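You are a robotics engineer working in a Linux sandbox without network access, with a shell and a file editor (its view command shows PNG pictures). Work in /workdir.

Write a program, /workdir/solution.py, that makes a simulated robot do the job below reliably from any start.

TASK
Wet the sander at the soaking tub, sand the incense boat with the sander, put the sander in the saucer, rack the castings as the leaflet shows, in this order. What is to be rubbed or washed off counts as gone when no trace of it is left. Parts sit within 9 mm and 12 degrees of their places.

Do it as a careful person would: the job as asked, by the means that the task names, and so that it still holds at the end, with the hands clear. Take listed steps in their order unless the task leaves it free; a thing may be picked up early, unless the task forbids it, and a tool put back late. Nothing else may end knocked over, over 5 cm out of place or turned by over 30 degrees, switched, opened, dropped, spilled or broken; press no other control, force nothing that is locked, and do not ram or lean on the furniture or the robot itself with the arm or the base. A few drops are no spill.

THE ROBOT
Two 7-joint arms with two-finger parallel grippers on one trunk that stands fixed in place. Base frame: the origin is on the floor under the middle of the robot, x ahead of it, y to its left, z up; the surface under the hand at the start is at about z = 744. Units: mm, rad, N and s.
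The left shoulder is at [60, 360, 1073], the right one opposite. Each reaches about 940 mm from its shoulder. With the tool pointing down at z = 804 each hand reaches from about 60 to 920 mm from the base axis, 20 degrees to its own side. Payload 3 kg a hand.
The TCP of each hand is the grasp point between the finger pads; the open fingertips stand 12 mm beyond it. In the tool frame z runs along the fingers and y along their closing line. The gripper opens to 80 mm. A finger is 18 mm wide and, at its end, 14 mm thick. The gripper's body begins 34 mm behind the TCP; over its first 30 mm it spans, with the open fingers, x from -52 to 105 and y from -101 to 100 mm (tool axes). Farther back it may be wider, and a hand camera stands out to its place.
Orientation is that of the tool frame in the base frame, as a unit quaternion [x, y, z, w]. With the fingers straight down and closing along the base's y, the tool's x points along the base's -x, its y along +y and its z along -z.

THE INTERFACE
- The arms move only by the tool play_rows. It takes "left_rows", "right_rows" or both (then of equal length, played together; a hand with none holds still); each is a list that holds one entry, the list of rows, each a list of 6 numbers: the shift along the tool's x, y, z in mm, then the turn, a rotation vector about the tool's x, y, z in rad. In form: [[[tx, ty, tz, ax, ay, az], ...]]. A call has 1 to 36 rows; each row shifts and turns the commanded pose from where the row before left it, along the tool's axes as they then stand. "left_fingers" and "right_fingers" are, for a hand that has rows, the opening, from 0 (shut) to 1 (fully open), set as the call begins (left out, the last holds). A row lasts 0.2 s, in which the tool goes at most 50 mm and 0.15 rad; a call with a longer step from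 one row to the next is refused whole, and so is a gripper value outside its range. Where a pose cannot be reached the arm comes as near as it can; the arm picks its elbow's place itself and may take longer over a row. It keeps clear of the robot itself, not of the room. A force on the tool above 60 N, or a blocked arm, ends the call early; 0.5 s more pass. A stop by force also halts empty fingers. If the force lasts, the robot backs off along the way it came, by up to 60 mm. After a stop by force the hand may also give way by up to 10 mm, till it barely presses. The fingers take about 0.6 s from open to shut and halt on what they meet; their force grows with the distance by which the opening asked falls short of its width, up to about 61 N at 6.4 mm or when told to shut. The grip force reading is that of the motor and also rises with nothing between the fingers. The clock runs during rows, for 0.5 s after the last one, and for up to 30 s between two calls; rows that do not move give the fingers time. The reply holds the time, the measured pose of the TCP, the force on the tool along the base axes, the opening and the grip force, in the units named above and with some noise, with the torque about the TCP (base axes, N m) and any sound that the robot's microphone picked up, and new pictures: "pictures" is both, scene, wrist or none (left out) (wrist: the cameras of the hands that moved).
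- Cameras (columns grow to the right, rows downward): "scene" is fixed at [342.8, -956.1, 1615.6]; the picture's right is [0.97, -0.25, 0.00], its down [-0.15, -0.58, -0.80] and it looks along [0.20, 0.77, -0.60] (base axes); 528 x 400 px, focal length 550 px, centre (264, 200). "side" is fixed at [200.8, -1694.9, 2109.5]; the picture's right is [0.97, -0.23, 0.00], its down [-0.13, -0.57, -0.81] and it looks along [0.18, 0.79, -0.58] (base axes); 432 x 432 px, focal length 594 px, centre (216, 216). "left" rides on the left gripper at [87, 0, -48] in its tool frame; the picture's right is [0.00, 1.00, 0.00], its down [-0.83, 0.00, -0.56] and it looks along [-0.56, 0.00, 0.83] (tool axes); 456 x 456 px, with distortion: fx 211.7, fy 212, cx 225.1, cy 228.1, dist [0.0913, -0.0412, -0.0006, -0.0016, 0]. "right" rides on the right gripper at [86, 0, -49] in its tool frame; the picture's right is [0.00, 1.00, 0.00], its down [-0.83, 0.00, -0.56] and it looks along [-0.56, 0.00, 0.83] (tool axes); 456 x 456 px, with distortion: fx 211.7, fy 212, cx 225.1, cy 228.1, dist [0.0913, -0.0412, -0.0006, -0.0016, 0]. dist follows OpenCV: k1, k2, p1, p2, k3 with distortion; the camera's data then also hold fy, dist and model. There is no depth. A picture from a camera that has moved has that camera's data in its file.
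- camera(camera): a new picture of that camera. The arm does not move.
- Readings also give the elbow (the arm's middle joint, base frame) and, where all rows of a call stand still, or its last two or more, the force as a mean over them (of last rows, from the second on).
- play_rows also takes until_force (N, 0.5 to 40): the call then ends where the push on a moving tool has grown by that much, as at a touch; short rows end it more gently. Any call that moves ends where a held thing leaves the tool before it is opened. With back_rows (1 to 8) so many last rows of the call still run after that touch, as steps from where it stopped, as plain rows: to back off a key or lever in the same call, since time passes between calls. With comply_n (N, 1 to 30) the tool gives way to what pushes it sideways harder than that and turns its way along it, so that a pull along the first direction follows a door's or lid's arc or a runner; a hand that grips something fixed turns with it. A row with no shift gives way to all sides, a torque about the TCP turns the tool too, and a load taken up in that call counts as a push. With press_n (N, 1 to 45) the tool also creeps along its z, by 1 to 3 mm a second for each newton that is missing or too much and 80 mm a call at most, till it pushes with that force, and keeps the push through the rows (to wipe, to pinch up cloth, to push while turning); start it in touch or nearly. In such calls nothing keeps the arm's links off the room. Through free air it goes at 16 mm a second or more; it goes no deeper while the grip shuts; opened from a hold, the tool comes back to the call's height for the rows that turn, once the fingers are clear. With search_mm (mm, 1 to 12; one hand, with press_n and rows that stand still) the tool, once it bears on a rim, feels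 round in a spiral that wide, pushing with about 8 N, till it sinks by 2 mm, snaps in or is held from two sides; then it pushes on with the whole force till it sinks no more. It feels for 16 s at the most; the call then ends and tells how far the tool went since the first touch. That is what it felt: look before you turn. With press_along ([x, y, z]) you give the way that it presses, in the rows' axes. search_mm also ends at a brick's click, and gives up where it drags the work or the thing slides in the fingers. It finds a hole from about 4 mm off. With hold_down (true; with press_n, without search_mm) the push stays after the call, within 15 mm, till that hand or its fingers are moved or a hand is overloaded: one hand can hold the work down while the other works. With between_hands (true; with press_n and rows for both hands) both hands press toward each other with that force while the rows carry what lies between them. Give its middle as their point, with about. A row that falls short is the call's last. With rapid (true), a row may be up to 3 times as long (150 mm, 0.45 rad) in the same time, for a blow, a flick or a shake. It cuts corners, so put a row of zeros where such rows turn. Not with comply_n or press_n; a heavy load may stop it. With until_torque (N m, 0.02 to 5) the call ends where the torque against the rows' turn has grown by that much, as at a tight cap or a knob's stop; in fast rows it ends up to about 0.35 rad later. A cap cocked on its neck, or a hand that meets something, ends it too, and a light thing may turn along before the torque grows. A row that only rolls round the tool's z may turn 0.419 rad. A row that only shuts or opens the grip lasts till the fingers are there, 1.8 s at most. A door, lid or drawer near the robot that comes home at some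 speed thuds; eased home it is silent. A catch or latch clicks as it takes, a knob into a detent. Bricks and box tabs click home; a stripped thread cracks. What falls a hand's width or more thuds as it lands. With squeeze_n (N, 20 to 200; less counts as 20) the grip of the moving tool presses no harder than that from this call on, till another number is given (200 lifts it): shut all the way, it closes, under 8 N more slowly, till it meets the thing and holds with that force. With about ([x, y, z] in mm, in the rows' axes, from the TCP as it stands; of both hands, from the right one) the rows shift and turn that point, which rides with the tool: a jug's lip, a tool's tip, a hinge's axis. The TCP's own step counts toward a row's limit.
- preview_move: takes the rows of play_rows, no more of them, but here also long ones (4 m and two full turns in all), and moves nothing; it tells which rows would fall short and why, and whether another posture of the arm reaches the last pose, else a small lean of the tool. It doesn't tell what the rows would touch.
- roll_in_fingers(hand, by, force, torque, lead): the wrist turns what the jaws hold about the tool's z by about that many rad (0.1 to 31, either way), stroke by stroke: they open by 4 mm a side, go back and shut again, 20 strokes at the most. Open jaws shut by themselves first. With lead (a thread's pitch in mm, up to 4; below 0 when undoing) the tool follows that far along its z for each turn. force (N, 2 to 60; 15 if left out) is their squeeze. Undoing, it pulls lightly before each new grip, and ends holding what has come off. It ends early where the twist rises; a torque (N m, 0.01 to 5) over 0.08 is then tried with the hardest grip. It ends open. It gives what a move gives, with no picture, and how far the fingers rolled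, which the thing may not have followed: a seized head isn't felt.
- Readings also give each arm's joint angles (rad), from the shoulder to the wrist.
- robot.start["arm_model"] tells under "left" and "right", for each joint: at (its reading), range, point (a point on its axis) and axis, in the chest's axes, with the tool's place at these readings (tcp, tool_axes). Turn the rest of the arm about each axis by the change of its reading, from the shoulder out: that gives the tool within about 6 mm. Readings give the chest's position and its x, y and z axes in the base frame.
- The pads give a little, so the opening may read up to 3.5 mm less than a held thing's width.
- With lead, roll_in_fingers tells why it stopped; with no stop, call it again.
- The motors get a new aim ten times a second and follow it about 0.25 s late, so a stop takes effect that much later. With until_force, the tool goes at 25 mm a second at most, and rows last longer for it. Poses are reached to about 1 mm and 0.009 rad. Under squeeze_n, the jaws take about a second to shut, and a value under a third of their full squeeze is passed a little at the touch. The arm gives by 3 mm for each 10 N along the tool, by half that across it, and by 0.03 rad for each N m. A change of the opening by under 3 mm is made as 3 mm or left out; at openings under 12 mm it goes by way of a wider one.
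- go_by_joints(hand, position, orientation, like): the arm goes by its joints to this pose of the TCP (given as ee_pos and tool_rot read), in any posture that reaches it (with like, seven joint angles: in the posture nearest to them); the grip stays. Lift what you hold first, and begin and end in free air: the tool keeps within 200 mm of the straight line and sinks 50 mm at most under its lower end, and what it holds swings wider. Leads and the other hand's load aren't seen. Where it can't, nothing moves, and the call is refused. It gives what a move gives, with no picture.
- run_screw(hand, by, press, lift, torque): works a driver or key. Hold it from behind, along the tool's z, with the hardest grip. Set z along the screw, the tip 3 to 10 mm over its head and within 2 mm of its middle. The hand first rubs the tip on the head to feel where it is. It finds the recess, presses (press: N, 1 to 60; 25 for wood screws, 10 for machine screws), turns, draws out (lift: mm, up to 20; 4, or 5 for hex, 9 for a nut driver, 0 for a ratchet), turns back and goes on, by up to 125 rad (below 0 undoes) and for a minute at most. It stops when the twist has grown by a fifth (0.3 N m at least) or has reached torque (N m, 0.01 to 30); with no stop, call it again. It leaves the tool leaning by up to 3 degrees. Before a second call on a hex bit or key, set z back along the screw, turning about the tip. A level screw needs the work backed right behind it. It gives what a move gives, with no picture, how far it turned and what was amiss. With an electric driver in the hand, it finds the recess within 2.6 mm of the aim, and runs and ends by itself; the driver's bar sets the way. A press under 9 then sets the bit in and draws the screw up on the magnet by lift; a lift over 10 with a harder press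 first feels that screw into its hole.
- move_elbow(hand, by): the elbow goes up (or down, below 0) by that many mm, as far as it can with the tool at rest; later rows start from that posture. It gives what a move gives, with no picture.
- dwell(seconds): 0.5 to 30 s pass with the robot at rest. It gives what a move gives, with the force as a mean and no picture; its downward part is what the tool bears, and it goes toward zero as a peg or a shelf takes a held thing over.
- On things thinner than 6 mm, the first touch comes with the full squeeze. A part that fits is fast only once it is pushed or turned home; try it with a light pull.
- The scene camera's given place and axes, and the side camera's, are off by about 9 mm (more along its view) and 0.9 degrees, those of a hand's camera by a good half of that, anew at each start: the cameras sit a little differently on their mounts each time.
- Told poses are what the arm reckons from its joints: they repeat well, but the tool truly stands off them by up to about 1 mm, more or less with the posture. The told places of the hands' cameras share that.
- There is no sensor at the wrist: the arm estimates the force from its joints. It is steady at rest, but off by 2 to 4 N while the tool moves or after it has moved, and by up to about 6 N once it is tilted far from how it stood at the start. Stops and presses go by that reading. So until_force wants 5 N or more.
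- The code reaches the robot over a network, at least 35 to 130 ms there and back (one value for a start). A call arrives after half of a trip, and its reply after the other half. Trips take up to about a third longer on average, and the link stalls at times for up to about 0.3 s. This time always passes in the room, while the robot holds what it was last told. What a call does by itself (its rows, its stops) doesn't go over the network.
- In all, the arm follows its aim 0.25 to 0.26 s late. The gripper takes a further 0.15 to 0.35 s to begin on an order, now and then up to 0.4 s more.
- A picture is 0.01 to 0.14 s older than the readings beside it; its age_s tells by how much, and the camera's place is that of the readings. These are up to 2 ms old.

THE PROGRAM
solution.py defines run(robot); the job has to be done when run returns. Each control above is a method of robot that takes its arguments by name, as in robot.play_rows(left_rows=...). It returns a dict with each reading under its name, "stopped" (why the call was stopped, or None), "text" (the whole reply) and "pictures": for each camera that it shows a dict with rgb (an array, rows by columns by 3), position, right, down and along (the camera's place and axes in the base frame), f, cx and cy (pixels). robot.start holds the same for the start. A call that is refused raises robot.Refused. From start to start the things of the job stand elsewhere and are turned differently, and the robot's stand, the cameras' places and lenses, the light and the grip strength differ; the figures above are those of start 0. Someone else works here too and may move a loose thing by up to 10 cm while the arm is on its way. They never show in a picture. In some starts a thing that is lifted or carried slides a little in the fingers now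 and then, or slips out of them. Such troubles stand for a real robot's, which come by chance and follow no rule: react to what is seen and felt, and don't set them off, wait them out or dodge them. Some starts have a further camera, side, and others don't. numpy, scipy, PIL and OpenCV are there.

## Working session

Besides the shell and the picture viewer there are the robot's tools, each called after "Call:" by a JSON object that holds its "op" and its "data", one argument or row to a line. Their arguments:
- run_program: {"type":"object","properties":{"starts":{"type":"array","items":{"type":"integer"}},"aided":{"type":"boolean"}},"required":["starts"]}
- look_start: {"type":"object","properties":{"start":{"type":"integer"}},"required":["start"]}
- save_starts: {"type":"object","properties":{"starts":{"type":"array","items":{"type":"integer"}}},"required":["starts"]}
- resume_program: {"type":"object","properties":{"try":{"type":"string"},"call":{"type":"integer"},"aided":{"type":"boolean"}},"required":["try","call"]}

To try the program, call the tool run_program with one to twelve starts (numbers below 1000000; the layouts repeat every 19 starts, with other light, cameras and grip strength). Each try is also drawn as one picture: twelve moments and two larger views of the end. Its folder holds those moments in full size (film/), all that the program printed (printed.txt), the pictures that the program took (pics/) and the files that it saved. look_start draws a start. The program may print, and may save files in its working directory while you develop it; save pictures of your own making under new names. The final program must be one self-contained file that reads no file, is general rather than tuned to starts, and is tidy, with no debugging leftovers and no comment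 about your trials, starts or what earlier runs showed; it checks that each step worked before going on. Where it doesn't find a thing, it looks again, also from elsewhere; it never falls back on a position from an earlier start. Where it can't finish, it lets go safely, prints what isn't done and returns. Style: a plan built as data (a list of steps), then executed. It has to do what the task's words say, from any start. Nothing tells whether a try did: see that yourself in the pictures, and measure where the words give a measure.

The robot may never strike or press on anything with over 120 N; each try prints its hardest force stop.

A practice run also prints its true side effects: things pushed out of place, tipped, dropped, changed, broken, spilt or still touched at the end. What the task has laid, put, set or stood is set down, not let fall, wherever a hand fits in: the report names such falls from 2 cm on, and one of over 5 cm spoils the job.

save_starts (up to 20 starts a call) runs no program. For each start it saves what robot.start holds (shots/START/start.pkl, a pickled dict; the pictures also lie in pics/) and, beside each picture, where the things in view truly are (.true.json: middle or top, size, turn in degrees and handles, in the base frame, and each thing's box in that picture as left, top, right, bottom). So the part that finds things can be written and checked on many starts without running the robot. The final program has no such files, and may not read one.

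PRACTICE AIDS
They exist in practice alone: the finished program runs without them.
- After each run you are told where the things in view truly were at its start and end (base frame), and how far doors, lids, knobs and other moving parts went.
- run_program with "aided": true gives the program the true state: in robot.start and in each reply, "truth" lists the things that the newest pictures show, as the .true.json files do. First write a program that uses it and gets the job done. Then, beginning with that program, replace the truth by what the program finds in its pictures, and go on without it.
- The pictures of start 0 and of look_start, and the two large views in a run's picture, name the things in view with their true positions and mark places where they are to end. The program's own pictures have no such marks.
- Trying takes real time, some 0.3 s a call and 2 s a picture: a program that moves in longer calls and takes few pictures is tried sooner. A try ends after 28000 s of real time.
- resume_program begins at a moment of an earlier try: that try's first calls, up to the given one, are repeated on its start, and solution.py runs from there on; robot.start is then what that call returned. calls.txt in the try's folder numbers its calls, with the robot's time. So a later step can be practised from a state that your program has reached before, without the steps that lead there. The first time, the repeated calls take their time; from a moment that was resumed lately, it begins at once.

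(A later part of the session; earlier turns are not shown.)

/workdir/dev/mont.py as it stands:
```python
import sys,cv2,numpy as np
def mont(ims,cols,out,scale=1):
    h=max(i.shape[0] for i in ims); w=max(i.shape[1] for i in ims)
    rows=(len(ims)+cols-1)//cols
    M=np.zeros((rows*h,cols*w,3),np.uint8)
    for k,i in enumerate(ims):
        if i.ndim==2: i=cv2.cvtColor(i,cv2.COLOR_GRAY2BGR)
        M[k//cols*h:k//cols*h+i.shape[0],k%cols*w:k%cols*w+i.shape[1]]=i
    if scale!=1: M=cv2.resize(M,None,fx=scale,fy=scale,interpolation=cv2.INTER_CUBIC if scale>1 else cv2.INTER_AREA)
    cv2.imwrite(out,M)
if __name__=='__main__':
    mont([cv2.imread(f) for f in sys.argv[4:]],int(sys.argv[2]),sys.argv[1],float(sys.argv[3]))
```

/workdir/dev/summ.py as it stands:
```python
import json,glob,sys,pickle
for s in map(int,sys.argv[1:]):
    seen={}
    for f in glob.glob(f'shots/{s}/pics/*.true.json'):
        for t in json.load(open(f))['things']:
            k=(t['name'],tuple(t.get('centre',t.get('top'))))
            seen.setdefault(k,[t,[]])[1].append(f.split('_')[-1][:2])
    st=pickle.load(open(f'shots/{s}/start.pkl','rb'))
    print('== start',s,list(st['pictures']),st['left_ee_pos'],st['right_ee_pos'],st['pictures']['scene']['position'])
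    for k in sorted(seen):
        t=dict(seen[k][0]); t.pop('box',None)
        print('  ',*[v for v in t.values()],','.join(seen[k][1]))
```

View /workdir/view/m1.png

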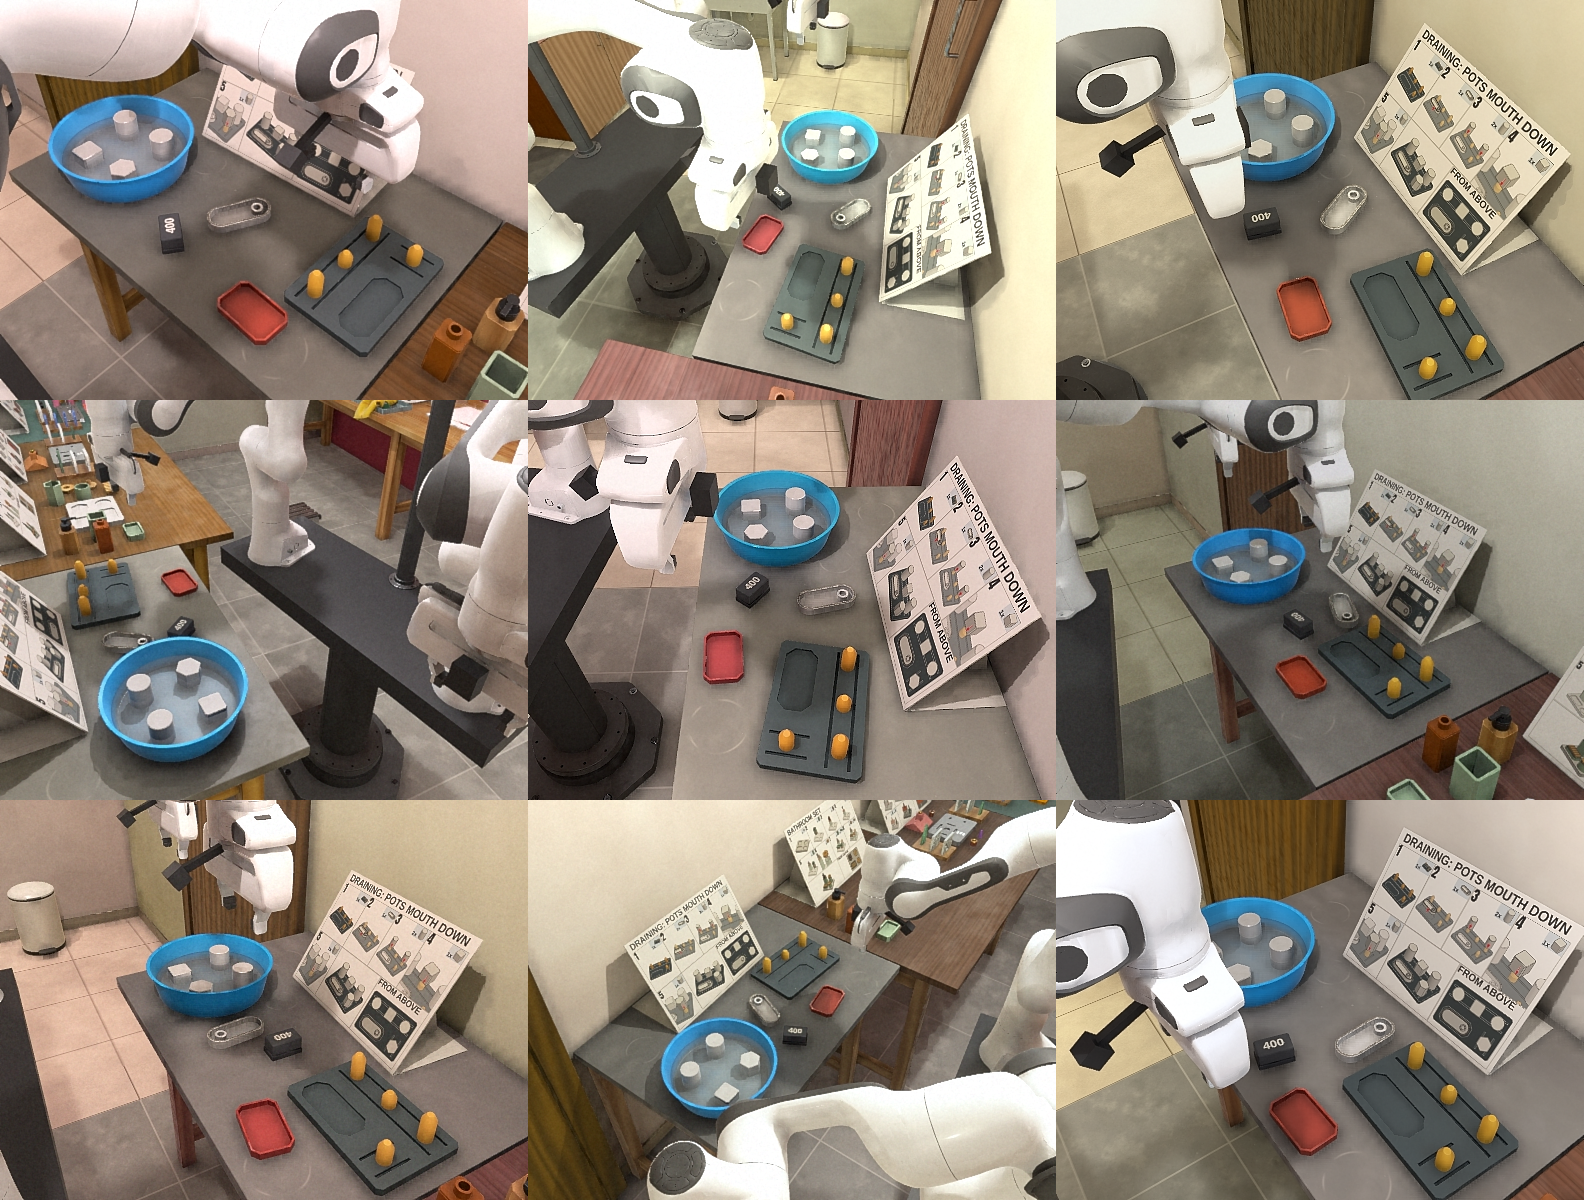

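View /workdir/view/m2.png

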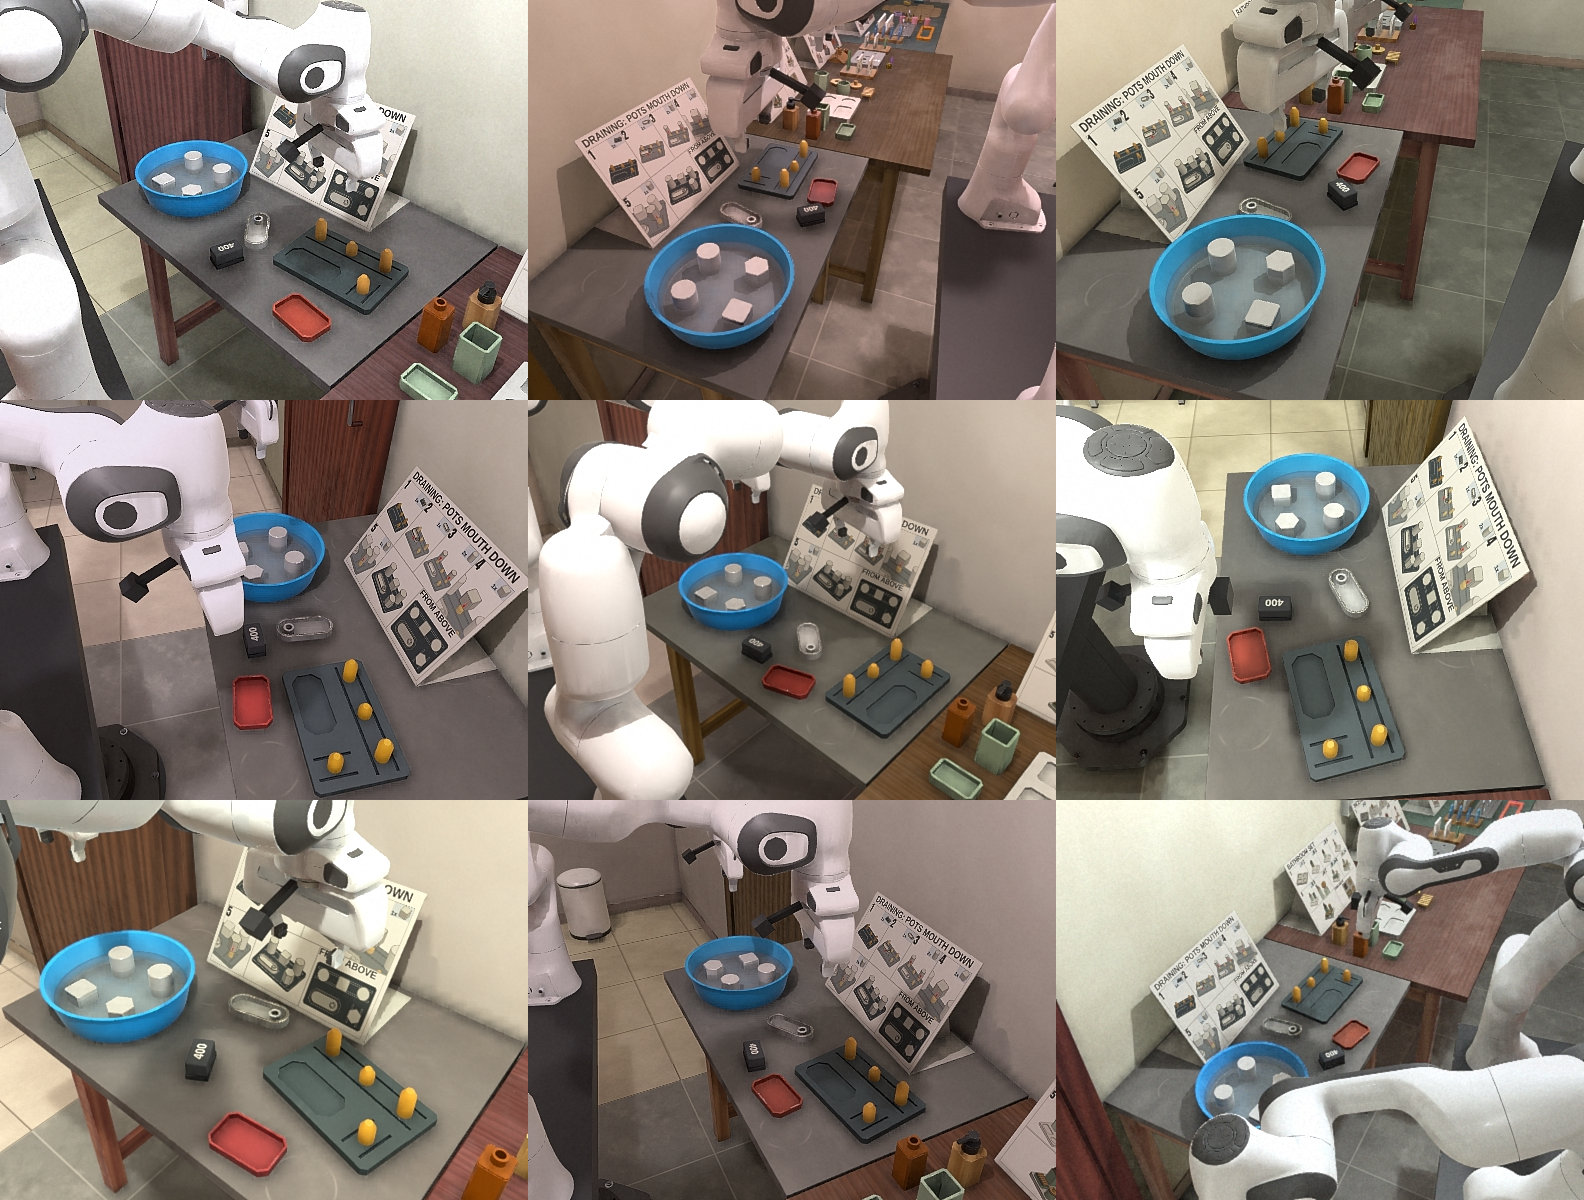

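```bash
cd /workdir; python3 dev/summ.py 10 11 12 13 14 15 16 17 18 19 | grep -v -E "liner|soap|pump|dispenser"; python3 dev/mont.py view/m1.png 4 0.85 shots/{1,2,3,4,5,6}/pics/000_{left,right}.png
```

```text
== start 10 ['scene', 'right', 'left', 'side'] [654.8, 206.3, 1088.8] [580.3, -335.0, 1061.7] [   64.7 -1012.   1580.9]
   cube pot [453.0, 251.0, 756.0] [48.0, 48.0, 44.0] 105.0 180 [734.0, 778.0] si,sc,ri,le
   drainer leaflet [854.0, 50.0, 863.0] [420.0, 193.0, 265.0] -74.0 0 [730.0, 996.0] si,sc,ri,le
   incense boat [584.0, -40.0, 740.0] [130.0, 56.0, 20.0] 57.0 0 [730.0, 750.0] si,sc,ri,le
   peg drainer [680.0, -251.0, 766.0] [260.0, 175.0, 72.0] -71.0 0 [730.0, 802.0] si,sc,ri,le
   sander [473.0, -95.0, 750.0] [70.0, 42.0, 40.0] 178.0 0 [730.0, 770.0] si,sc,ri,le
   saucer [521.0, -339.0, 734.0] [104.0, 64.0] 99.0 si,sc,ri,le
   saucer [521.0, -339.0, 738.0] [116.0, 76.0, 16.0] -81.0 0 [730.0, 746.0] si,sc,ri,le
   six-sided pot [492.0, 145.0, 761.0] [50.0, 58.0, 54.0] 105.0 180 [734.0, 788.0] si,sc,ri,le
   soaking tub [526.0, 217.0, 772.0] [302.0, 302.0, 83.0] 105.0 0 [730.0, 813.0] si,sc,ri,le
   taper pot [559.0, 290.0, 768.0] [50.0, 49.0, 68.0] 105.0 180 [734.0, 802.0] si,sc,ri,le
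   taper pot [598.0, 183.0, 768.0] [50.0, 49.0, 68.0] 105.0 180 [734.0, 802.0] si,sc,ri,le
== start 11 ['scene', 'right', 'left', 'side'] [533.1, 139.2, 1151.2] [558.9, -388.4, 1138.1] [ 303.9  648.  1443. ]
   cube pot [554.0, 218.0, 768.0] [48.0, 48.0, 44.0] 88.0 180 [746.0, 790.0] si,sc,ri,le
   incense boat [685.0, -87.0, 752.0] [130.0, 56.0, 20.0] 162.0 0 [742.0, 762.0] si,sc,ri,le
   peg drainer [665.0, -338.0, 778.0] [260.0, 175.0, 72.0] 89.0 0 [742.0, 814.0] si,sc,ri,le
   sander [508.0, -144.0, 762.0] [70.0, 42.0, 40.0] 38.0 0 [742.0, 782.0] si,sc,ri,le
   saucer [508.0, -269.0, 745.0] [104.0, 64.0] 96.0 si,sc,ri,le
   saucer [508.0, -269.0, 750.0] [116.0, 76.0, 16.0] -84.0 0 [742.0, 758.0] si,sc,ri,le
   six-sided pot [558.0, 105.0, 773.0] [50.0, 58.0, 54.0] 88.0 180 [746.0, 800.0] si,sc,ri,le
   soaking tub [613.0, 164.0, 783.0] [302.0, 302.0, 83.0] 88.0 0 [742.0, 824.0] si,sc,ri,le
   taper pot [667.0, 223.0, 780.0] [50.0, 49.0, 68.0] 88.0 180 [746.0, 814.0] si,sc,ri,le
   taper pot [672.0, 110.0, 780.0] [50.0, 49.0, 68.0] 88.0 180 [746.0, 814.0] si,sc,ri,le
== start 12 ['scene', 'right', 'left', 'side'] [481.7, 338.3, 1131.1] [613.8, -101.8, 1068.3] [ 155.7  825.7 1423.4]
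   cube pot [505.0, 443.0, 769.0] [48.0, 48.0, 44.0] 105.0 180 [747.0, 791.0] si,sc,ri,le
   incense boat [683.0, 198.0, 753.0] [130.0, 56.0, 20.0] 0.0 0 [743.0, 763.0] si,sc,ri,le
   peg drainer [783.0, -74.0, 779.0] [260.0, 175.0, 72.0] -84.0 0 [743.0, 815.0] si,sc,ri,le
   sander [565.0, 59.0, 763.0] [70.0, 42.0, 40.0] 154.0 0 [743.0, 783.0] si,sc,ri,le
   saucer [589.0, -70.0, 746.0] [104.0, 64.0] 91.0 si,sc,ri,le
   saucer [589.0, -70.0, 751.0] [116.0, 76.0, 16.0] -89.0 0 [743.0, 759.0] si,sc,ri,le
   six-sided pot [543.0, 336.0, 774.0] [50.0, 58.0, 54.0] 105.0 180 [747.0, 801.0] si,sc,ri,le
   soaking tub [577.0, 409.0, 784.0] [302.0, 302.0, 83.0] 105.0 0 [743.0, 826.0] si,sc,ri,le
   taper pot [611.0, 481.0, 781.0] [50.0, 49.0, 68.0] 105.0 180 [747.0, 815.0] si,sc,ri,le
   taper pot [650.0, 375.0, 781.0] [50.0, 49.0, 68.0] 105.0 180 [747.0, 815.0] si,sc,ri,le
== start 13 ['scene', 'right', 'left', 'side'] [624.8, 36.7, 1109.4] [405.3, -337.4, 1069.3] [ 314.6 -769.6 1517.6]
   cube pot [607.0, 105.0, 765.0] [48.0, 48.0, 44.0] 82.0 180 [743.0, 787.0] si,sc,ri,le
   incense boat [656.0, -191.0, 749.0] [130.0, 56.0, 20.0] 163.0 0 [739.0, 759.0] si,sc,ri,le
   peg drainer [612.0, -432.0, 775.0] [260.0, 175.0, 72.0] -101.0 0 [739.0, 811.0] si,sc,ri,le
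   sander [532.0, -185.0, 759.0] [70.0, 42.0, 40.0] 79.0 0 [739.0, 779.0] si,sc,ri,le
   saucer [471.0, -323.0, 743.0] [104.0, 64.0] -109.0 si,sc,ri,le
   saucer [471.0, -323.0, 747.0] [116.0, 76.0, 16.0] 71.0 0 [739.0, 755.0] si,sc,ri,le
   six-sided pot [601.0, -8.0, 770.0] [50.0, 58.0, 54.0] 82.0 180 [743.0, 797.0] si,sc,ri,le
   soaking tub [661.0, 46.0, 781.0] [302.0, 302.0, 83.0] 82.0 0 [739.0, 822.0] si,sc,ri,le
   taper pot [714.0, -13.0, 777.0] [50.0, 49.0, 68.0] 82.0 180 [743.0, 811.0] si,sc,ri,le
   taper pot [720.0, 100.0, 777.0] [50.0, 49.0, 68.0] 82.0 180 [743.0, 811.0] si,sc,ri,le
== start 14 ['scene', 'right', 'left', 'side'] [615.7, 276.6, 1059.4] [615.5, -177.9, 1121.7] [-5.0000e-01 -9.0130e+02  1.6361e+03]
   cube pot [476.0, 289.0, 765.0] [48.0, 48.0, 44.0] 103.0 180 [743.0, 787.0] si,sc,ri,le
   drainer leaflet [856.0, 106.0, 872.0] [420.0, 193.0, 265.0] -77.0 0 [739.0, 1005.0] si,sc,ri,le
   incense boat [621.0, -10.0, 749.0] [130.0, 56.0, 20.0] -119.0 0 [739.0, 759.0] si,sc,ri,le
   peg drainer [677.0, -253.0, 775.0] [260.0, 175.0, 72.0] 12.0 0 [739.0, 811.0] si,sc,ri,le
   sander [486.0, 26.0, 759.0] [70.0, 42.0, 40.0] 109.0 0 [739.0, 779.0] si,sc,ri,le
   saucer [495.0, -107.0, 743.0] [104.0, 64.0] -59.0 si,sc,ri,le
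   saucer [495.0, -107.0, 747.0] [116.0, 76.0, 16.0] 121.0 0 [739.0, 755.0] si,sc,ri,le
   six-sided pot [512.0, 182.0, 770.0] [50.0, 58.0, 54.0] 103.0 180 [743.0, 797.0] si,sc,ri,le
   soaking tub [548.0, 253.0, 781.0] [302.0, 302.0, 83.0] 103.0 0 [739.0, 822.0] si,sc,ri,le
   taper pot [584.0, 325.0, 777.0] [50.0, 49.0, 68.0] 103.0 180 [743.0, 811.0] si,sc,ri,le
   taper pot [619.0, 217.0, 777.0] [50.0, 49.0, 68.0] 103.0 180 [743.0, 811.0] si,sc,ri,le
== start 15 ['scene', 'right', 'left', 'side'] [620.6, 279.1, 1082.5] [535.1, -323.1, 1073.8] [ 698.4 -654.1 1601.9]
   cube pot [605.0, 243.0, 770.0] [48.0, 48.0, 44.0] 94.0 180 [748.0, 792.0] si,sc,ri,le
   incense boat [762.0, -45.0, 754.0] [130.0, 56.0, 20.0] 113.0 0 [744.0, 764.0] si,sc,ri,le
   peg drainer [734.0, -306.0, 780.0] [260.0, 175.0, 72.0] -77.0 0 [744.0, 816.0] si,sc,ri,le
   sander [602.0, -92.0, 764.0] [70.0, 42.0, 40.0] -180.0 0 [744.0, 784.0] si,sc,ri,le
   saucer [552.0, -199.0, 747.0] [104.0, 64.0] 104.0 si,sc,ri,le
   saucer [552.0, -199.0, 752.0] [116.0, 76.0, 16.0] -76.0 0 [744.0, 760.0] si,sc,ri,le
   six-sided pot [623.0, 131.0, 775.0] [50.0, 58.0, 54.0] 94.0 180 [748.0, 802.0] si,sc,ri,le
   soaking tub [670.0, 196.0, 785.0] [302.0, 302.0, 83.0] 94.0 0 [744.0, 826.0] si,sc,ri,le
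   taper pot [717.0, 261.0, 782.0] [50.0, 49.0, 68.0] 94.0 180 [748.0, 816.0] si,sc,ri,le
   taper pot [735.0, 150.0, 782.0] [50.0, 49.0, 68.0] 94.0 180 [748.0, 816.0] si,sc,ri,le
== start 16 ['scene', 'right', 'left', 'side'] [553.5, 178.0, 1112.5] [648.8, -251.6, 1082.1] [ 169.9 -638.6 1475.7]
   cube pot [556.0, 241.0, 768.0] [48.0, 48.0, 44.0] 94.0 180 [746.0, 790.0] si,sc,ri,le
   drainer leaflet [944.0, -23.0, 874.0] [420.0, 193.0, 265.0] -87.0 0 [742.0, 1007.0] si,sc,ri,le
   incense boat [788.0, -33.0, 752.0] [130.0, 56.0, 20.0] -73.0 0 [742.0, 762.0] si,sc,ri,le
   peg drainer [733.0, -296.0, 778.0] [260.0, 175.0, 72.0] -99.0 0 [742.0, 814.0] si,sc,ri,le
   sander [609.0, -61.0, 762.0] [70.0, 42.0, 40.0] 35.0 0 [742.0, 782.0] si,sc,ri,le
   saucer [546.0, -244.0, 745.0] [104.0, 64.0] 99.0 si,sc,ri,le
   saucer [546.0, -244.0, 750.0] [116.0, 76.0, 16.0] -81.0 0 [742.0, 758.0] si,sc,ri,le
   six-sided pot [574.0, 129.0, 773.0] [50.0, 58.0, 54.0] 94.0 180 [746.0, 800.0] si,sc,ri,le
   soaking tub [621.0, 194.0, 783.0] [302.0, 302.0, 83.0] 94.0 0 [742.0, 825.0] si,sc,ri,le
   taper pot [667.0, 259.0, 780.0] [50.0, 49.0, 68.0] 94.0 180 [746.0, 814.0] si,sc,ri,le
   taper pot [686.0, 147.0, 780.0] [50.0, 49.0, 68.0] 94.0 180 [746.0, 814.0] si,sc,ri,le
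== start 17 ['scene', 'right', 'left', 'side'] [552.3, 207.8, 1070.6] [603.0, -330.1, 1142.8] [  327.6 -1092.5  1615. ]
   cube pot [611.0, 301.0, 759.0] [48.0, 48.0, 44.0] 9.0 180 [737.0, 781.0] si,sc,ri,le
   incense boat [647.0, -13.0, 743.0] [130.0, 56.0, 20.0] -49.0 0 [733.0, 753.0] si,sc,ri,le
   peg drainer [730.0, -267.0, 769.0] [260.0, 175.0, 72.0] -73.0 0 [733.0, 805.0] si,sc,ri,le
   sander [532.0, -105.0, 753.0] [70.0, 42.0, 40.0] -92.0 0 [733.0, 773.0] si,sc,ri,le
   saucer [552.0, -235.0, 737.0] [104.0, 64.0] 107.0 si,sc,ri,le
   saucer [552.0, -235.0, 741.0] [116.0, 76.0, 16.0] -73.0 0 [733.0, 749.0] si,sc,ri,le
   six-sided pot [501.0, 273.0, 764.0] [50.0, 58.0, 54.0] 9.0 180 [737.0, 791.0] si,sc,ri,le
   soaking tub [570.0, 232.0, 775.0] [302.0, 302.0, 83.0] 9.0 0 [733.0, 816.0] si,sc,ri,le
   taper pot [529.0, 163.0, 771.0] [50.0, 49.0, 68.0] 9.0 180 [737.0, 805.0] si,sc,ri,le
   taper pot [639.0, 191.0, 771.0] [50.0, 49.0, 68.0] 9.0 180 [737.0, 805.0] si,sc,ri,le
== start 18 ['scene', 'right', 'left', 'side'] [455.4, 501.7, 1130.3] [450.1, -394.2, 1130.8] [ 243.8  833.1 1962.7]
   cube pot [634.0, 28.0, 760.0] [48.0, 48.0, 44.0] 74.0 180 [738.0, 782.0] si,sc,ri,le
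   incense boat [695.0, -320.0, 744.0] [130.0, 56.0, 20.0] 176.0 0 [734.0, 754.0] si,sc,ri,le
   peg drainer [618.0, -522.0, 770.0] [260.0, 175.0, 72.0] -106.0 0 [734.0, 806.0] si,sc,ri,le
   sander [510.0, -230.0, 754.0] [70.0, 42.0, 40.0] 41.0 0 [734.0, 774.0] si,sc,ri,le
   saucer [481.0, -351.0, 737.0] [104.0, 64.0] 64.0 si,sc,ri,le
   saucer [481.0, -351.0, 742.0] [116.0, 76.0, 16.0] -116.0 0 [734.0, 750.0] si,sc,ri,le
   six-sided pot [613.0, -83.0, 765.0] [50.0, 58.0, 54.0] 74.0 180 [738.0, 792.0] si,sc,ri,le
   soaking tub [679.0, -38.0, 775.0] [302.0, 302.0, 83.0] 74.0 0 [734.0, 816.0] si,sc,ri,le
   taper pot [724.0, -104.0, 772.0] [50.0, 49.0, 68.0] 74.0 180 [738.0, 806.0] si,sc,ri,le
   taper pot [745.0, 7.0, 772.0] [50.0, 49.0, 68.0] 74.0 180 [738.0, 806.0] si,sc,ri,le
== start 19 ['scene', 'right', 'left', 'side'] [576.8, 376.9, 1063.1] [643.2, -159.1, 1073.5] [ 934.2 -272.7 1660.2]
   cube pot [499.0, 334.0, 770.0] [48.0, 48.0, 44.0] 105.0 180 [748.0, 792.0] si,sc,ri,le
   drainer leaflet [914.0, 104.0, 877.0] [420.0, 193.0, 265.0] -79.0 0 [744.0, 1010.0] si,sc,ri,le
   incense boat [634.0, 92.0, 754.0] [130.0, 56.0, 20.0] 9.0 0 [744.0, 764.0] si,sc,ri,le
   peg drainer [733.0, -136.0, 780.0] [260.0, 175.0, 72.0] -83.0 0 [744.0, 816.0] si,sc,ri,le
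   sander [524.0, 30.0, 764.0] [70.0, 42.0, 40.0] 71.0 0 [744.0, 784.0] si,sc,ri,le
   saucer [539.0, -162.0, 748.0] [104.0, 64.0] 110.0 si,sc,ri,le
   saucer [539.0, -162.0, 752.0] [116.0, 76.0, 16.0] -70.0 0 [744.0, 760.0] si,sc,ri,le
   six-sided pot [538.0, 228.0, 775.0] [50.0, 58.0, 54.0] 105.0 180 [748.0, 802.0] si,sc,ri,le
   soaking tub [572.0, 300.0, 786.0] [302.0, 302.0, 83.0] 105.0 0 [744.0, 827.0] si,sc,ri,le
   taper pot [606.0, 373.0, 782.0] [50.0, 49.0, 68.0] 105.0 180 [748.0, 816.0] si,sc,ri,le
   taper pot [644.0, 266.0, 782.0] [50.0, 49.0, 68.0] 105.0 180 [748.0, 816.0] si,sc,ri,le
```

View /workdir/view/m1.png

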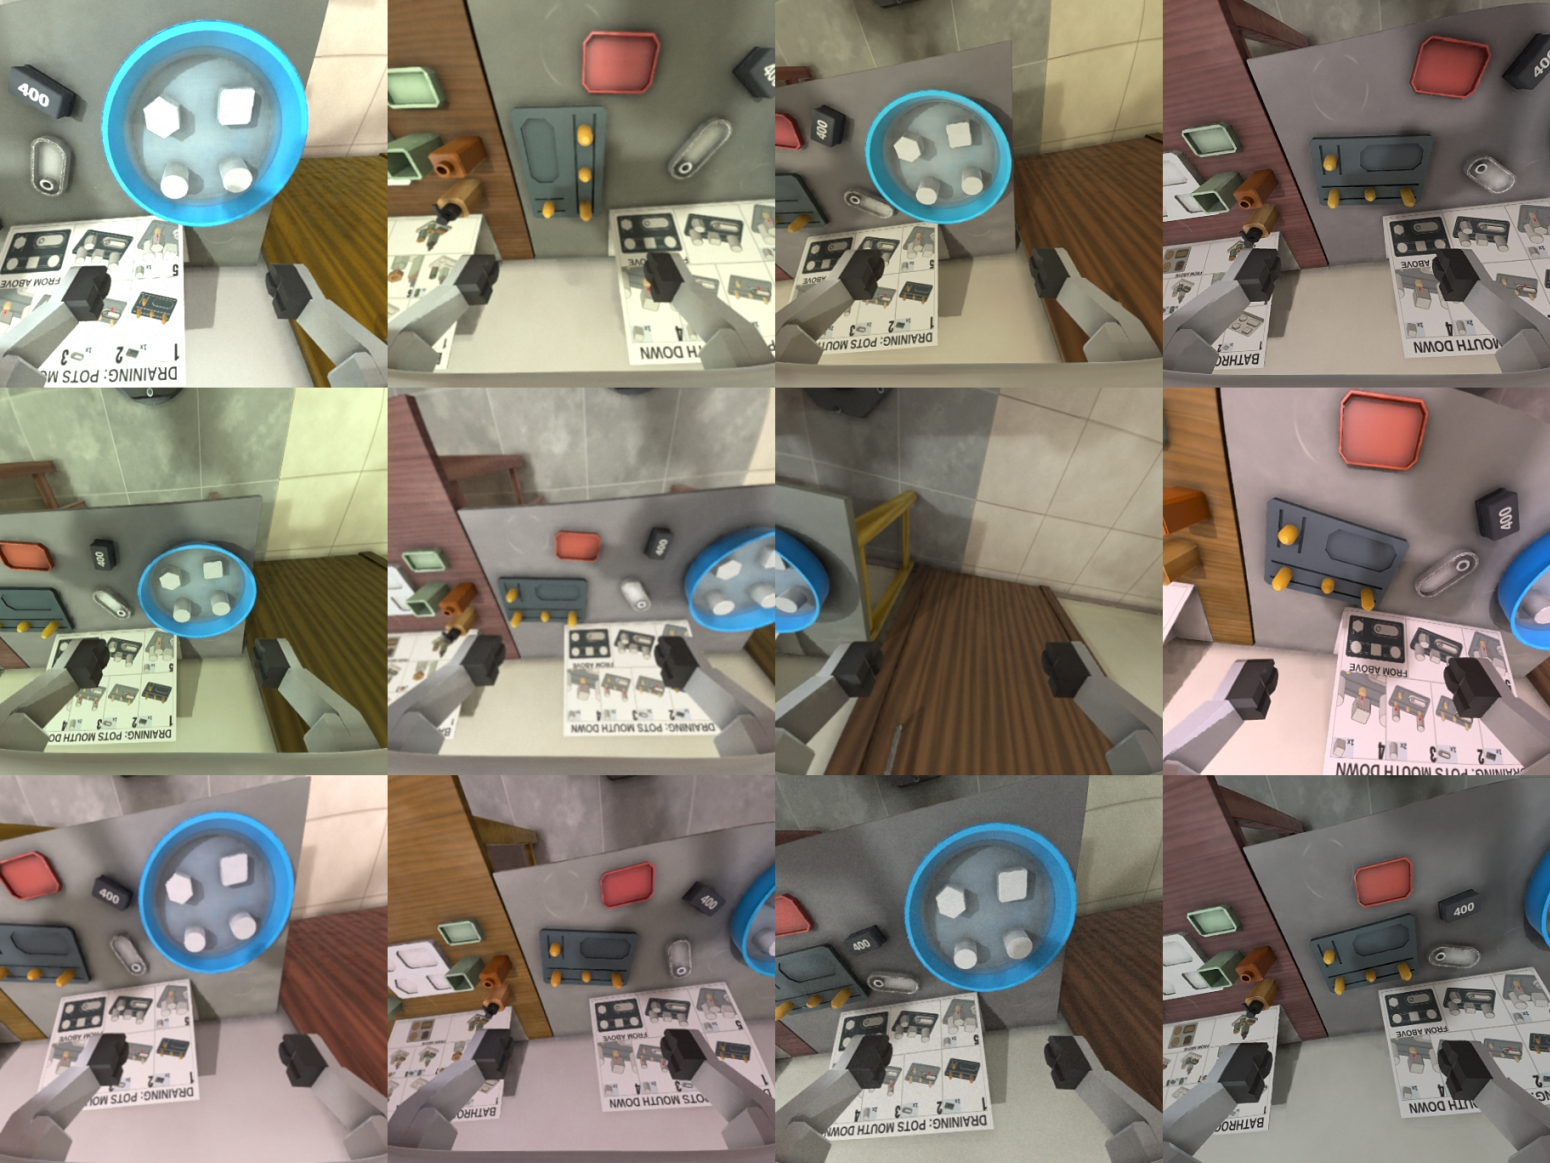

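```bash
cd /workdir; cat > dev/base.py <<'E'
import math, time
import numpy as np
import cv2
from scipy.spatial.transform import Rotation as Rot

def down(yaw, lean=0.0):
    R = Rot.from_euler('z', yaw).as_matrix() @ np.diag([-1.0, 1.0, -1.0])
    return R @ Rot.from_rotvec([0, lean, 0]).as_matrix()

class Bot:
    def __init__(s, robot):
        s.r = robot; s.last = robot.start
    def pose(s, h):
        return np.array(s.last[h+'_ee_pos'], float), Rot.from_quat(s.last[h+'_tool_rot']).as_matrix()
    def rows(s, h, wps, step=45., turn=0.14):
        p, R = s.pose(h); rows = []
        for q, Q in wps:
            q = np.array(q, float)
            rv = Rot.from_matrix(R.T @ Q).as_rotvec()
            n = max(1, math.ceil(np.linalg.norm(q-p)/step), math.ceil(np.linalg.norm(rv)/turn))
            d = (q-p)/n; dR = Rot.from_rotvec(rv/n).as_matrix()
            for i in range(n):
                rows.append([*(R.T@d).tolist(), *(rv/n).tolist()]); R = R@dR
            p = q
        return rows
    def play(s, h, rows, fingers=None, **kw):
        if fingers is not None: kw[h+'_fingers'] = fingers
        for i in range(0, len(rows), 36):
            s.last = s.r.play_rows(**{h+'_rows': [rows[i:i+36]]}, **kw)
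            if s.last['stopped']: break
        return s.last
    def go(s, h, p, R, step=45., **kw):
        r = s.play(h, s.rows(h, [(p, R)], step), **kw)
        q, Q = s.pose(h)
        print('go', h, np.round(p,1), 'err', np.round(q-p,1), round(float(np.linalg.norm(Rot.from_matrix(Q.T@R).as_rotvec())),3), r['stopped'], 'F', r[h+'_force'], 'w', r[h+'_gripper_width'], 'j', r[h+'_joint angles'], 't', r['t'])
        return r
    def cam_to(s, h, target, dist, R):
        along = R @ np.array([-0.563, 0, 0.826])
        c = np.array(target, float) - dist*along
        return s.go(h, c - R@np.array([87, 0, -48.]), R)
    def pic(s, c):
        r = s.r.camera(camera=c)
        return r
E
cat dev/base.py - > solution.py <<'E'
import os
def run(robot):
    print(os.getcwd(), os.listdir('.'), os.path.exists('/workdir/dev'), [a for a in dir(robot) if a[0]!='_'])
    b = Bot(robot)
    print(robot.start.get('truth'))
    h='right'
    b.go('left',[400,450,1100],down(0))
    yaw=math.radians(11)
    fw=np.array([math.cos(yaw),math.sin(yaw),0]); lf=np.array([-fw[1],fw[0],0])
    c=np.array([914,104,877.])-25*fw
    up=np.array([0,0,.88])+.47*fw
    R=down(yaw,-0.45)
    r=b.cam_to(h,c+up*60,300,R); print(r['text']); r=b.pic(h); print(r.keys(), r['text'])
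    for u in (125,-20):
        for l in (140,45,-45,-140):
            b.cam_to(h,c+up*u+lf*l,160,R); b.pic(h)
    b.go(h,[600,50,1000],down(0))
    for tgt in ([634,92,760],[524,30,780],[539,-162,760],[733,-137,800]):
        b.cam_to(h,np.array(tgt)+[40,0,0],170,down(0,0.35)); b.pic(h)
    b.go(h,[500,-300,1050],down(0))
    b.cam_to('left',[620,300,790],230,down(0,0.35)); b.pic('left')
E
```

```text
(no output)
```

Call:
{"op": "run_program", "data": {
  "starts": [0],
  "aided": true
}}

```text
start 0: the program ran to its end; ended at 28 s after 31 calls; force stops 0; side effects: none; picture: runs/002_start0/film.png
truly, at the start (base frame, mm): sander middle [524.0, 30.0, 764.0], turned 71.0 degrees; soaking tub middle [572.0, 300.0, 786.0], turned 105.0 degrees; incense boat middle [634.0, 92.0, 754.0], turned 9.0 degrees; saucer top [539.0, -162.0, 748.0], turned 110.0 degrees; peg drainer middle [733.0, -137.0, 780.0], turned -83.0 degrees; taper pot middle [644.0, 266.0, 782.0], turned 105.0 degrees; taper pot middle [606.0, 372.0, 782.0], turned 105.0 degrees; cube pot middle [499.0, 334.0, 770.0], turned 105.0 degrees; six-sided pot middle [538.0, 228.0, 775.0], turned 105.0 degrees; saucer middle [539.0, -162.0, 752.0], turned -70.0 degrees; liner flask middle [734.0, -427.0, 798.0], turned -79.0 degrees; drainer leaflet middle [914.0, 104.0, 877.0], turned -79.0 degrees
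truly, at the end (base frame, mm): sander middle [524.0, 30.0, 764.0], turned 71.0 degrees; soaking tub middle [572.0, 300.0, 786.0], turned 105.0 degrees; incense boat middle [634.0, 92.0, 754.0], turned 9.0 degrees; saucer top [539.0, -162.0, 748.0], turned 110.0 degrees; peg drainer middle [691.0, -209.0, 780.0], turned -80.0 degrees; taper pot middle [644.0, 266.0, 782.0], turned 105.0 degrees; taper pot middle [606.0, 372.0, 782.0], turned 105.0 degrees; cube pot middle [499.0, 334.0, 770.0], turned 105.0 degrees; six-sided pot middle [538.0, 228.0, 775.0], turned 105.0 degrees; saucer middle [539.0, -162.0, 752.0], turned -70.0 degrees; drainer leaflet middle [914.0, 104.0, 877.0], turned -79.0 degrees; liner flask middle [734.0, -427.0, 798.0], turned -79.0 degrees; soap holder middle [643.0, -506.0, 756.0], turned -79.0 degrees; dispenser sleeve middle [750.0, -510.0, 787.0], turned -79.0 degrees; soap pump middle [830.0, -449.0, 806.0], turned -79.0 degrees
_elbow: [288.9, -219.1, 1258.0]
right joints allow a turn about the tool's z of: [1.745, -4.363]
chest position: [-0.2, -0.3, 1073.0]
chest axes: [[1.0, 0.0, 0.0], [0.0, 1.0, 0.0002], [0.0, -0.0002, 1.0]]
dict_keys(['stopped', 'text', 'taken', 'truth', 'pictures']) taken
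go right [ 881.8  240.4 1061.4] err [ -94.7 -127.8    9.9] 0.004 None F [0.0, -1.1, 0.2] w 80.0 j [0.588, 1.101, 0.08, 0.476, -0.276, 1.159, 0.478] t 5.0
go right [ 899.9  147.1 1061.4] err [-112.6  -35.3   10. ] 0.009 None F [0.3, 1.3, 0.7] w 80.0 j [0.592, 1.047, 0.045, 0.576, -0.241, 1.108, 0.482] t 5.9
go right [ 917.1   58.8 1061.4] err [-127.    50.8    9.7] 0.009 None F [-0.8, 2.0, 0.6] w 80.0 j [0.59, 1.072, 0.045, 0.531, -0.237, 1.124, 0.473] t 6.7
go right [ 935.2  -34.5 1061.4] err [-139.4  135.9    8.8] 0.007 None F [-0.9, 0.5, 0.2] w 80.0 j [0.581, 1.122, 0.047, 0.442, -0.23, 1.162, 0.45] t 7.6
go right [814.9 227.3 933.8] err [ -20.2 -123.3  132.7] 0.007 None F [1.2, 0.8, 0.5] w 80.0 j [0.583, 1.08, 0.042, 0.525, -0.23, 1.121, 0.463] t 8.8
go right [833.  134.1 933.8] err [-36.4 -28.2 120.7] 0.006 None F [1.8, -2.0, 1.0] w 80.0 j [0.586, 1.114, 0.035, 0.497, -0.225, 1.117, 0.463] t 9.7
go right [850.2  45.7 933.8] err [-1.9 -2.  -0.1] 0.006 None F [-1.2, 0.2, 0.7] w 80.0 j [0.494, 1.279, -0.002, 0.506, -0.154, 0.929, 0.361] t 11.6
go right [868.3 -47.5 933.8] err [0.8 2.7 0.6] 0.004 None F [2.3, 2.6, 0.2] w 80.0 j [0.37, 1.045, 0.021, 0.932, -0.143, 0.723, 0.271] t 12.8
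go right [ 600   50 1000] err [ 0.6 -0.4  0.6] 0.01 None F [2.3, -0.2, 0.9] w 80.0 j [0.585, 0.463, 0.079, 1.606, -0.047, 1.08, 0.682] t 14.8
go right [697.5  92.  849.8] err [-21.9  -8.5  33.9] 0.075 None F [0.8, 1.6, 0.4] w 80.0 j [0.548, 1.279, 0.122, 0.459, 0.038, 1.63, 0.593] t 16.4
go right [587.5  30.  869.8] err [-0.9 -0.2  0.2] 0.007 None F [1.8, 0.7, -0.4] w 80.0 j [0.62, 0.73, -0.04, 1.477, 0.223, 1.237, 0.478] t 18.2
go right [ 602.5 -162.   849.8] err [ 0.6  0.  -1.1] 0.007 None F [0.5, 0.5, -0.6] w 80.0 j [0.421, 0.572, -0.113, 1.813, 0.192, 1.107, 0.195] t 19.8
go right [ 796.5 -137.   889.8] err [-35.7  -5.3  -6.6] 0.003 None F [1.3, 0.2, -1.3] w 80.0 j [0.295, 1.276, -0.079, 0.454, 0.164, 1.749, 0.258] t 21.9
go right [ 500 -300 1050] err [0.7 2.1 0.4] 0.007 None F [-0.5, -0.5, 0.4] w 80.0 j [0.269, -0.284, -0.122, 2.435, -0.045, 0.991, 0.183] t 25.5
go left [628.8 300.  937.9] err [ 0.9 -0.8  0.8] 0.004 None F [-1.1, 2.2, 2.2] w 80.0 j [0.094, 0.421, 0.002, 1.794, 0.031, 1.276, 0.084] t 27.7
```

```bash
cd /workdir; ls -R runs/002_start0; cat runs/002_start0/printed.txt | cut -c1-400 | head -40; cat runs/002_start0/calls.txt | cut -c1-200 | head; python3 dev/mont.py view/m1.png 4 0.85 runs/002_start0/pics/*{right,left}.png
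```

```text
runs/002_start0:
calls.txt
film
film.png
pics
printed.txt
solution.py

runs/002_start0/film:
00_0s.png
01_0s.png
02_5s.png
03_5s.png
04_12s.png
05_12s.png
06_18s.png
07_18s.png
08_26s.png
09_26s.png
10_28s.png
11_28s.png

runs/002_start0/pics:
000_left.json
000_left.png
000_right.json
000_right.png
000_scene.json
000_scene.png
000_side.json
000_side.png
003_right.json
003_right.png
006_right.json
006_right.png
008_right.json
008_right.png
010_right.json
010_right.png
012_right.json
012_right.png
014_right.json
014_right.png
016_right.json
016_right.png
019_right.json
019_right.png
021_right.json
021_right.png
024_right.json
024_right.png
027_right.json
027_right.png
029_right.json
029_right.png
031_right.json
031_right.png
035_left.json
035_left.png
/workdir/runs/002_start0 ['.link', 'solution.py', 'printed.txt', 'pics'] True ['Refused', 'start']
[{'name': 'sander', 'centre': [524.0, 30.0, 764.0], 'size': [70.0, 42.0, 40.0], 'yaw': 71.0, 'tilt': 0, 'foot_top_z': [744.0, 784.0]}, {'name': 'soaking tub', 'centre': [572.0, 300.0, 786.0], 'size': [302.0, 302.0, 83.0], 'yaw': 105.0, 'tilt': 0, 'foot_top_z': [744.0, 827.0]}, {'name': 'incense boat', 'centre': [634.0, 92.0, 754.0], 'size': [130.0, 56.0, 20.0], 'yaw': 9.0, 'tilt': 0, 'foot_top_z':
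go left [ 400  450 1100] err [-0.7  0.2 -0.8] 0.006 None F [1.4, -0.2, 0.0] w 80.0 j [-0.075, -0.653, -0.164, 2.602, -0.103, 1.187, -0.168] t 1.8
go right [ 759.4   74.  1074.1] err [0.3 0.  0.2] 0.006 None F [1.5, 0.3, 0.4] w 80.0 j [0.52, 0.714, 0.096, 1.148, -0.302, 0.885, 0.536] t 3.5
t: 3.5
left_ee_pos: [399.3, 449.9, 1099.5]
left_tool_rot: [0.0, 1.0, 0.0, 0.0]
left_force: [0.4, -1.0, 0.5]
left_ft_torque: [0.1, 0.14, -0.01]
left_gripper_width: 80.0
left_gripper_force: 0.0
left_joint angles: [-0.075, -0.653, -0.162, 2.601, -0.105, 1.187, -0.164]
left_elbow: [-68.0, 363.8, 1374.1]
right_ee_pos: [759.7, 74.0, 1074.3]
right_tool_rot: [-0.092, 0.971, 0.019, 0.222]
right_force: [1.5, 0.3, 0.4]
right_ft_torque: [-0.09, -0.02, 0.26]
right_gripper_width: 80.0
right_gripper_force: 0.1
right_joint angles: [0.52, 0.714, 0.096, 1.148, -0.302, 0.885, 0.536]
right_elbow: [288.9, -219.1, 1258.0]
right joints allow a turn about the tool's z of: [1.745, -4.363]
chest position: [-0.2, -0.3, 1073.0]
chest axes: [[1.0, 0.0, 0.0], [0.0, 1.0, 0.0002], [0.0, -0.0002, 1.0]]
dict_keys(['stopped', 'text', 'taken', 'truth', 'pictures']) taken
go right [ 881.8  240.4 1061.4] err [ -94.7 -127.8    9.9] 0.004 None F [0.0, -1.1, 0.2] w 80.0 j [0.588, 1.101, 0.08, 0.476, -0.276, 1.159, 0.478] t 5.0
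go right [ 899.9  147.1 1061.4] err [-112.6  -35.3   10. ] 0.009 None F [0.3, 1.3, 0.7] w 80.0 j [0.592, 1.047, 0.045, 0.576, -0.241, 1.108, 0.482] t 5.9
go right [ 917.1   58.8 1061.4] err [-127.    50.8    9.7] 0.009 None F [-0.8, 2.0, 0.6] w 80.0 j [0.59, 1.072, 0.045, 0.531, -0.237, 1.124, 0.473] t 6.7
go right [ 935.2  -34.5 1061.4] err [-139.4  135.9    8.8] 0.007 None F [-0.9, 0.5, 0.2] w 80.0 j [0.581, 1.122, 0.047, 0.442, -0.23, 1.162, 0.45] t 7.6
go right [814.9 227.3 933.8] err [ -20.2 -123.3  132.7] 0.007 None F [1.2, 0.8, 0.5] w 80.0 j [0.583, 1.08, 0.042, 0.525, -0.23, 1.121, 0.463] t 8.8
go right [833.  134.1 933.8] err [-36.4 -28.2 120.7] 0.006 None F [1.8, -2.0, 1.0] w 80.0 j [0.586, 1.114, 0.035, 0.497, -0.225, 1.117, 0.463] t 9.7
go right [850.2  45.7 933.8] err [-1.9 -2.  -0.1] 0.006 None F [-1.2, 0.2, 0.7] w 80.0 j [0.494, 1.279, -0.002, 0.506, -0.154, 0.929, 0.361] t 11.6
go right [868.3 -47.5 933.8] err [0.8 2.7 0.6] 0.004 None F [2.3, 2.6, 0.2] w 80.0 j [0.37, 1.045, 0.021, 0.932, -0.143, 0.723, 0.271] t 12.8
go right [ 600   50 1000] err [ 0.6 -0.4  0.6] 0.01 None F [2.3, -0.2, 0.9] w 80.0 j [0.585, 0.463, 0.079, 1.606, -0.047, 1.08, 0.682] t 14.8
go right [697.5  92.  849.8] err [-21.9  -8.5  33.9] 0.075 None F [0.8, 1.6, 0.4] w 80.0 j [0.548, 1.279, 0.122, 0.459, 0.038, 1.63, 0.593] t 16.4
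go right [587.5  30.  869.8] err [-0.9 -0.2  0.2] 0.007 None F [1.8, 0.7, -0.4] w 80.0 j [0.62, 0.73, -0.04, 1.477, 0.223, 1.237, 0.478] t 18.2
go right [ 602.5 -162.   849.8] err [ 0.6  0.  -1.1] 0.007 None F [0.5, 0.5, -0.6] w 80.0 j [0.421, 0.572, -0.113, 1.813, 0.192, 1.107, 0.195] t 19.8
go right [ 796.5 -137.   889.8] err [-35.7  -5.3  -6.6] 0.003 None F [1.3, 0.2, -1.3] w 80.0 j [0.295, 1.276, -0.079, 0.454, 0.164, 1.749, 0.258] t 21.9
go right [ 500 -300 1050] err [0.7 2.1 0.4] 0.007 None F [-0.5, -0.5, 0.4] w 80.0 j [0.269, -0.284, -0.122, 2.435, -0.045, 0.991, 0.183] t 25.5
go left [628.8 300.  937.9] err [ 0.9 -0.8  0.8] 0.004 None F [-1.1, 2.2, 2.2] w 80.0 j [0.094, 0.421, 0.002, 1.794, 0.031, 1.276, 0.084] t 27.7
1 1.8 s play_rows
2 3.5 s play_rows
3 3.6 s camera
4 5.0 s play_rows
5 5.1 s camera
6 5.9 s play_rows
7 6.0 s camera
8 6.7 s play_rows
9 6.8 s camera
10 7.6 s play_rows
```

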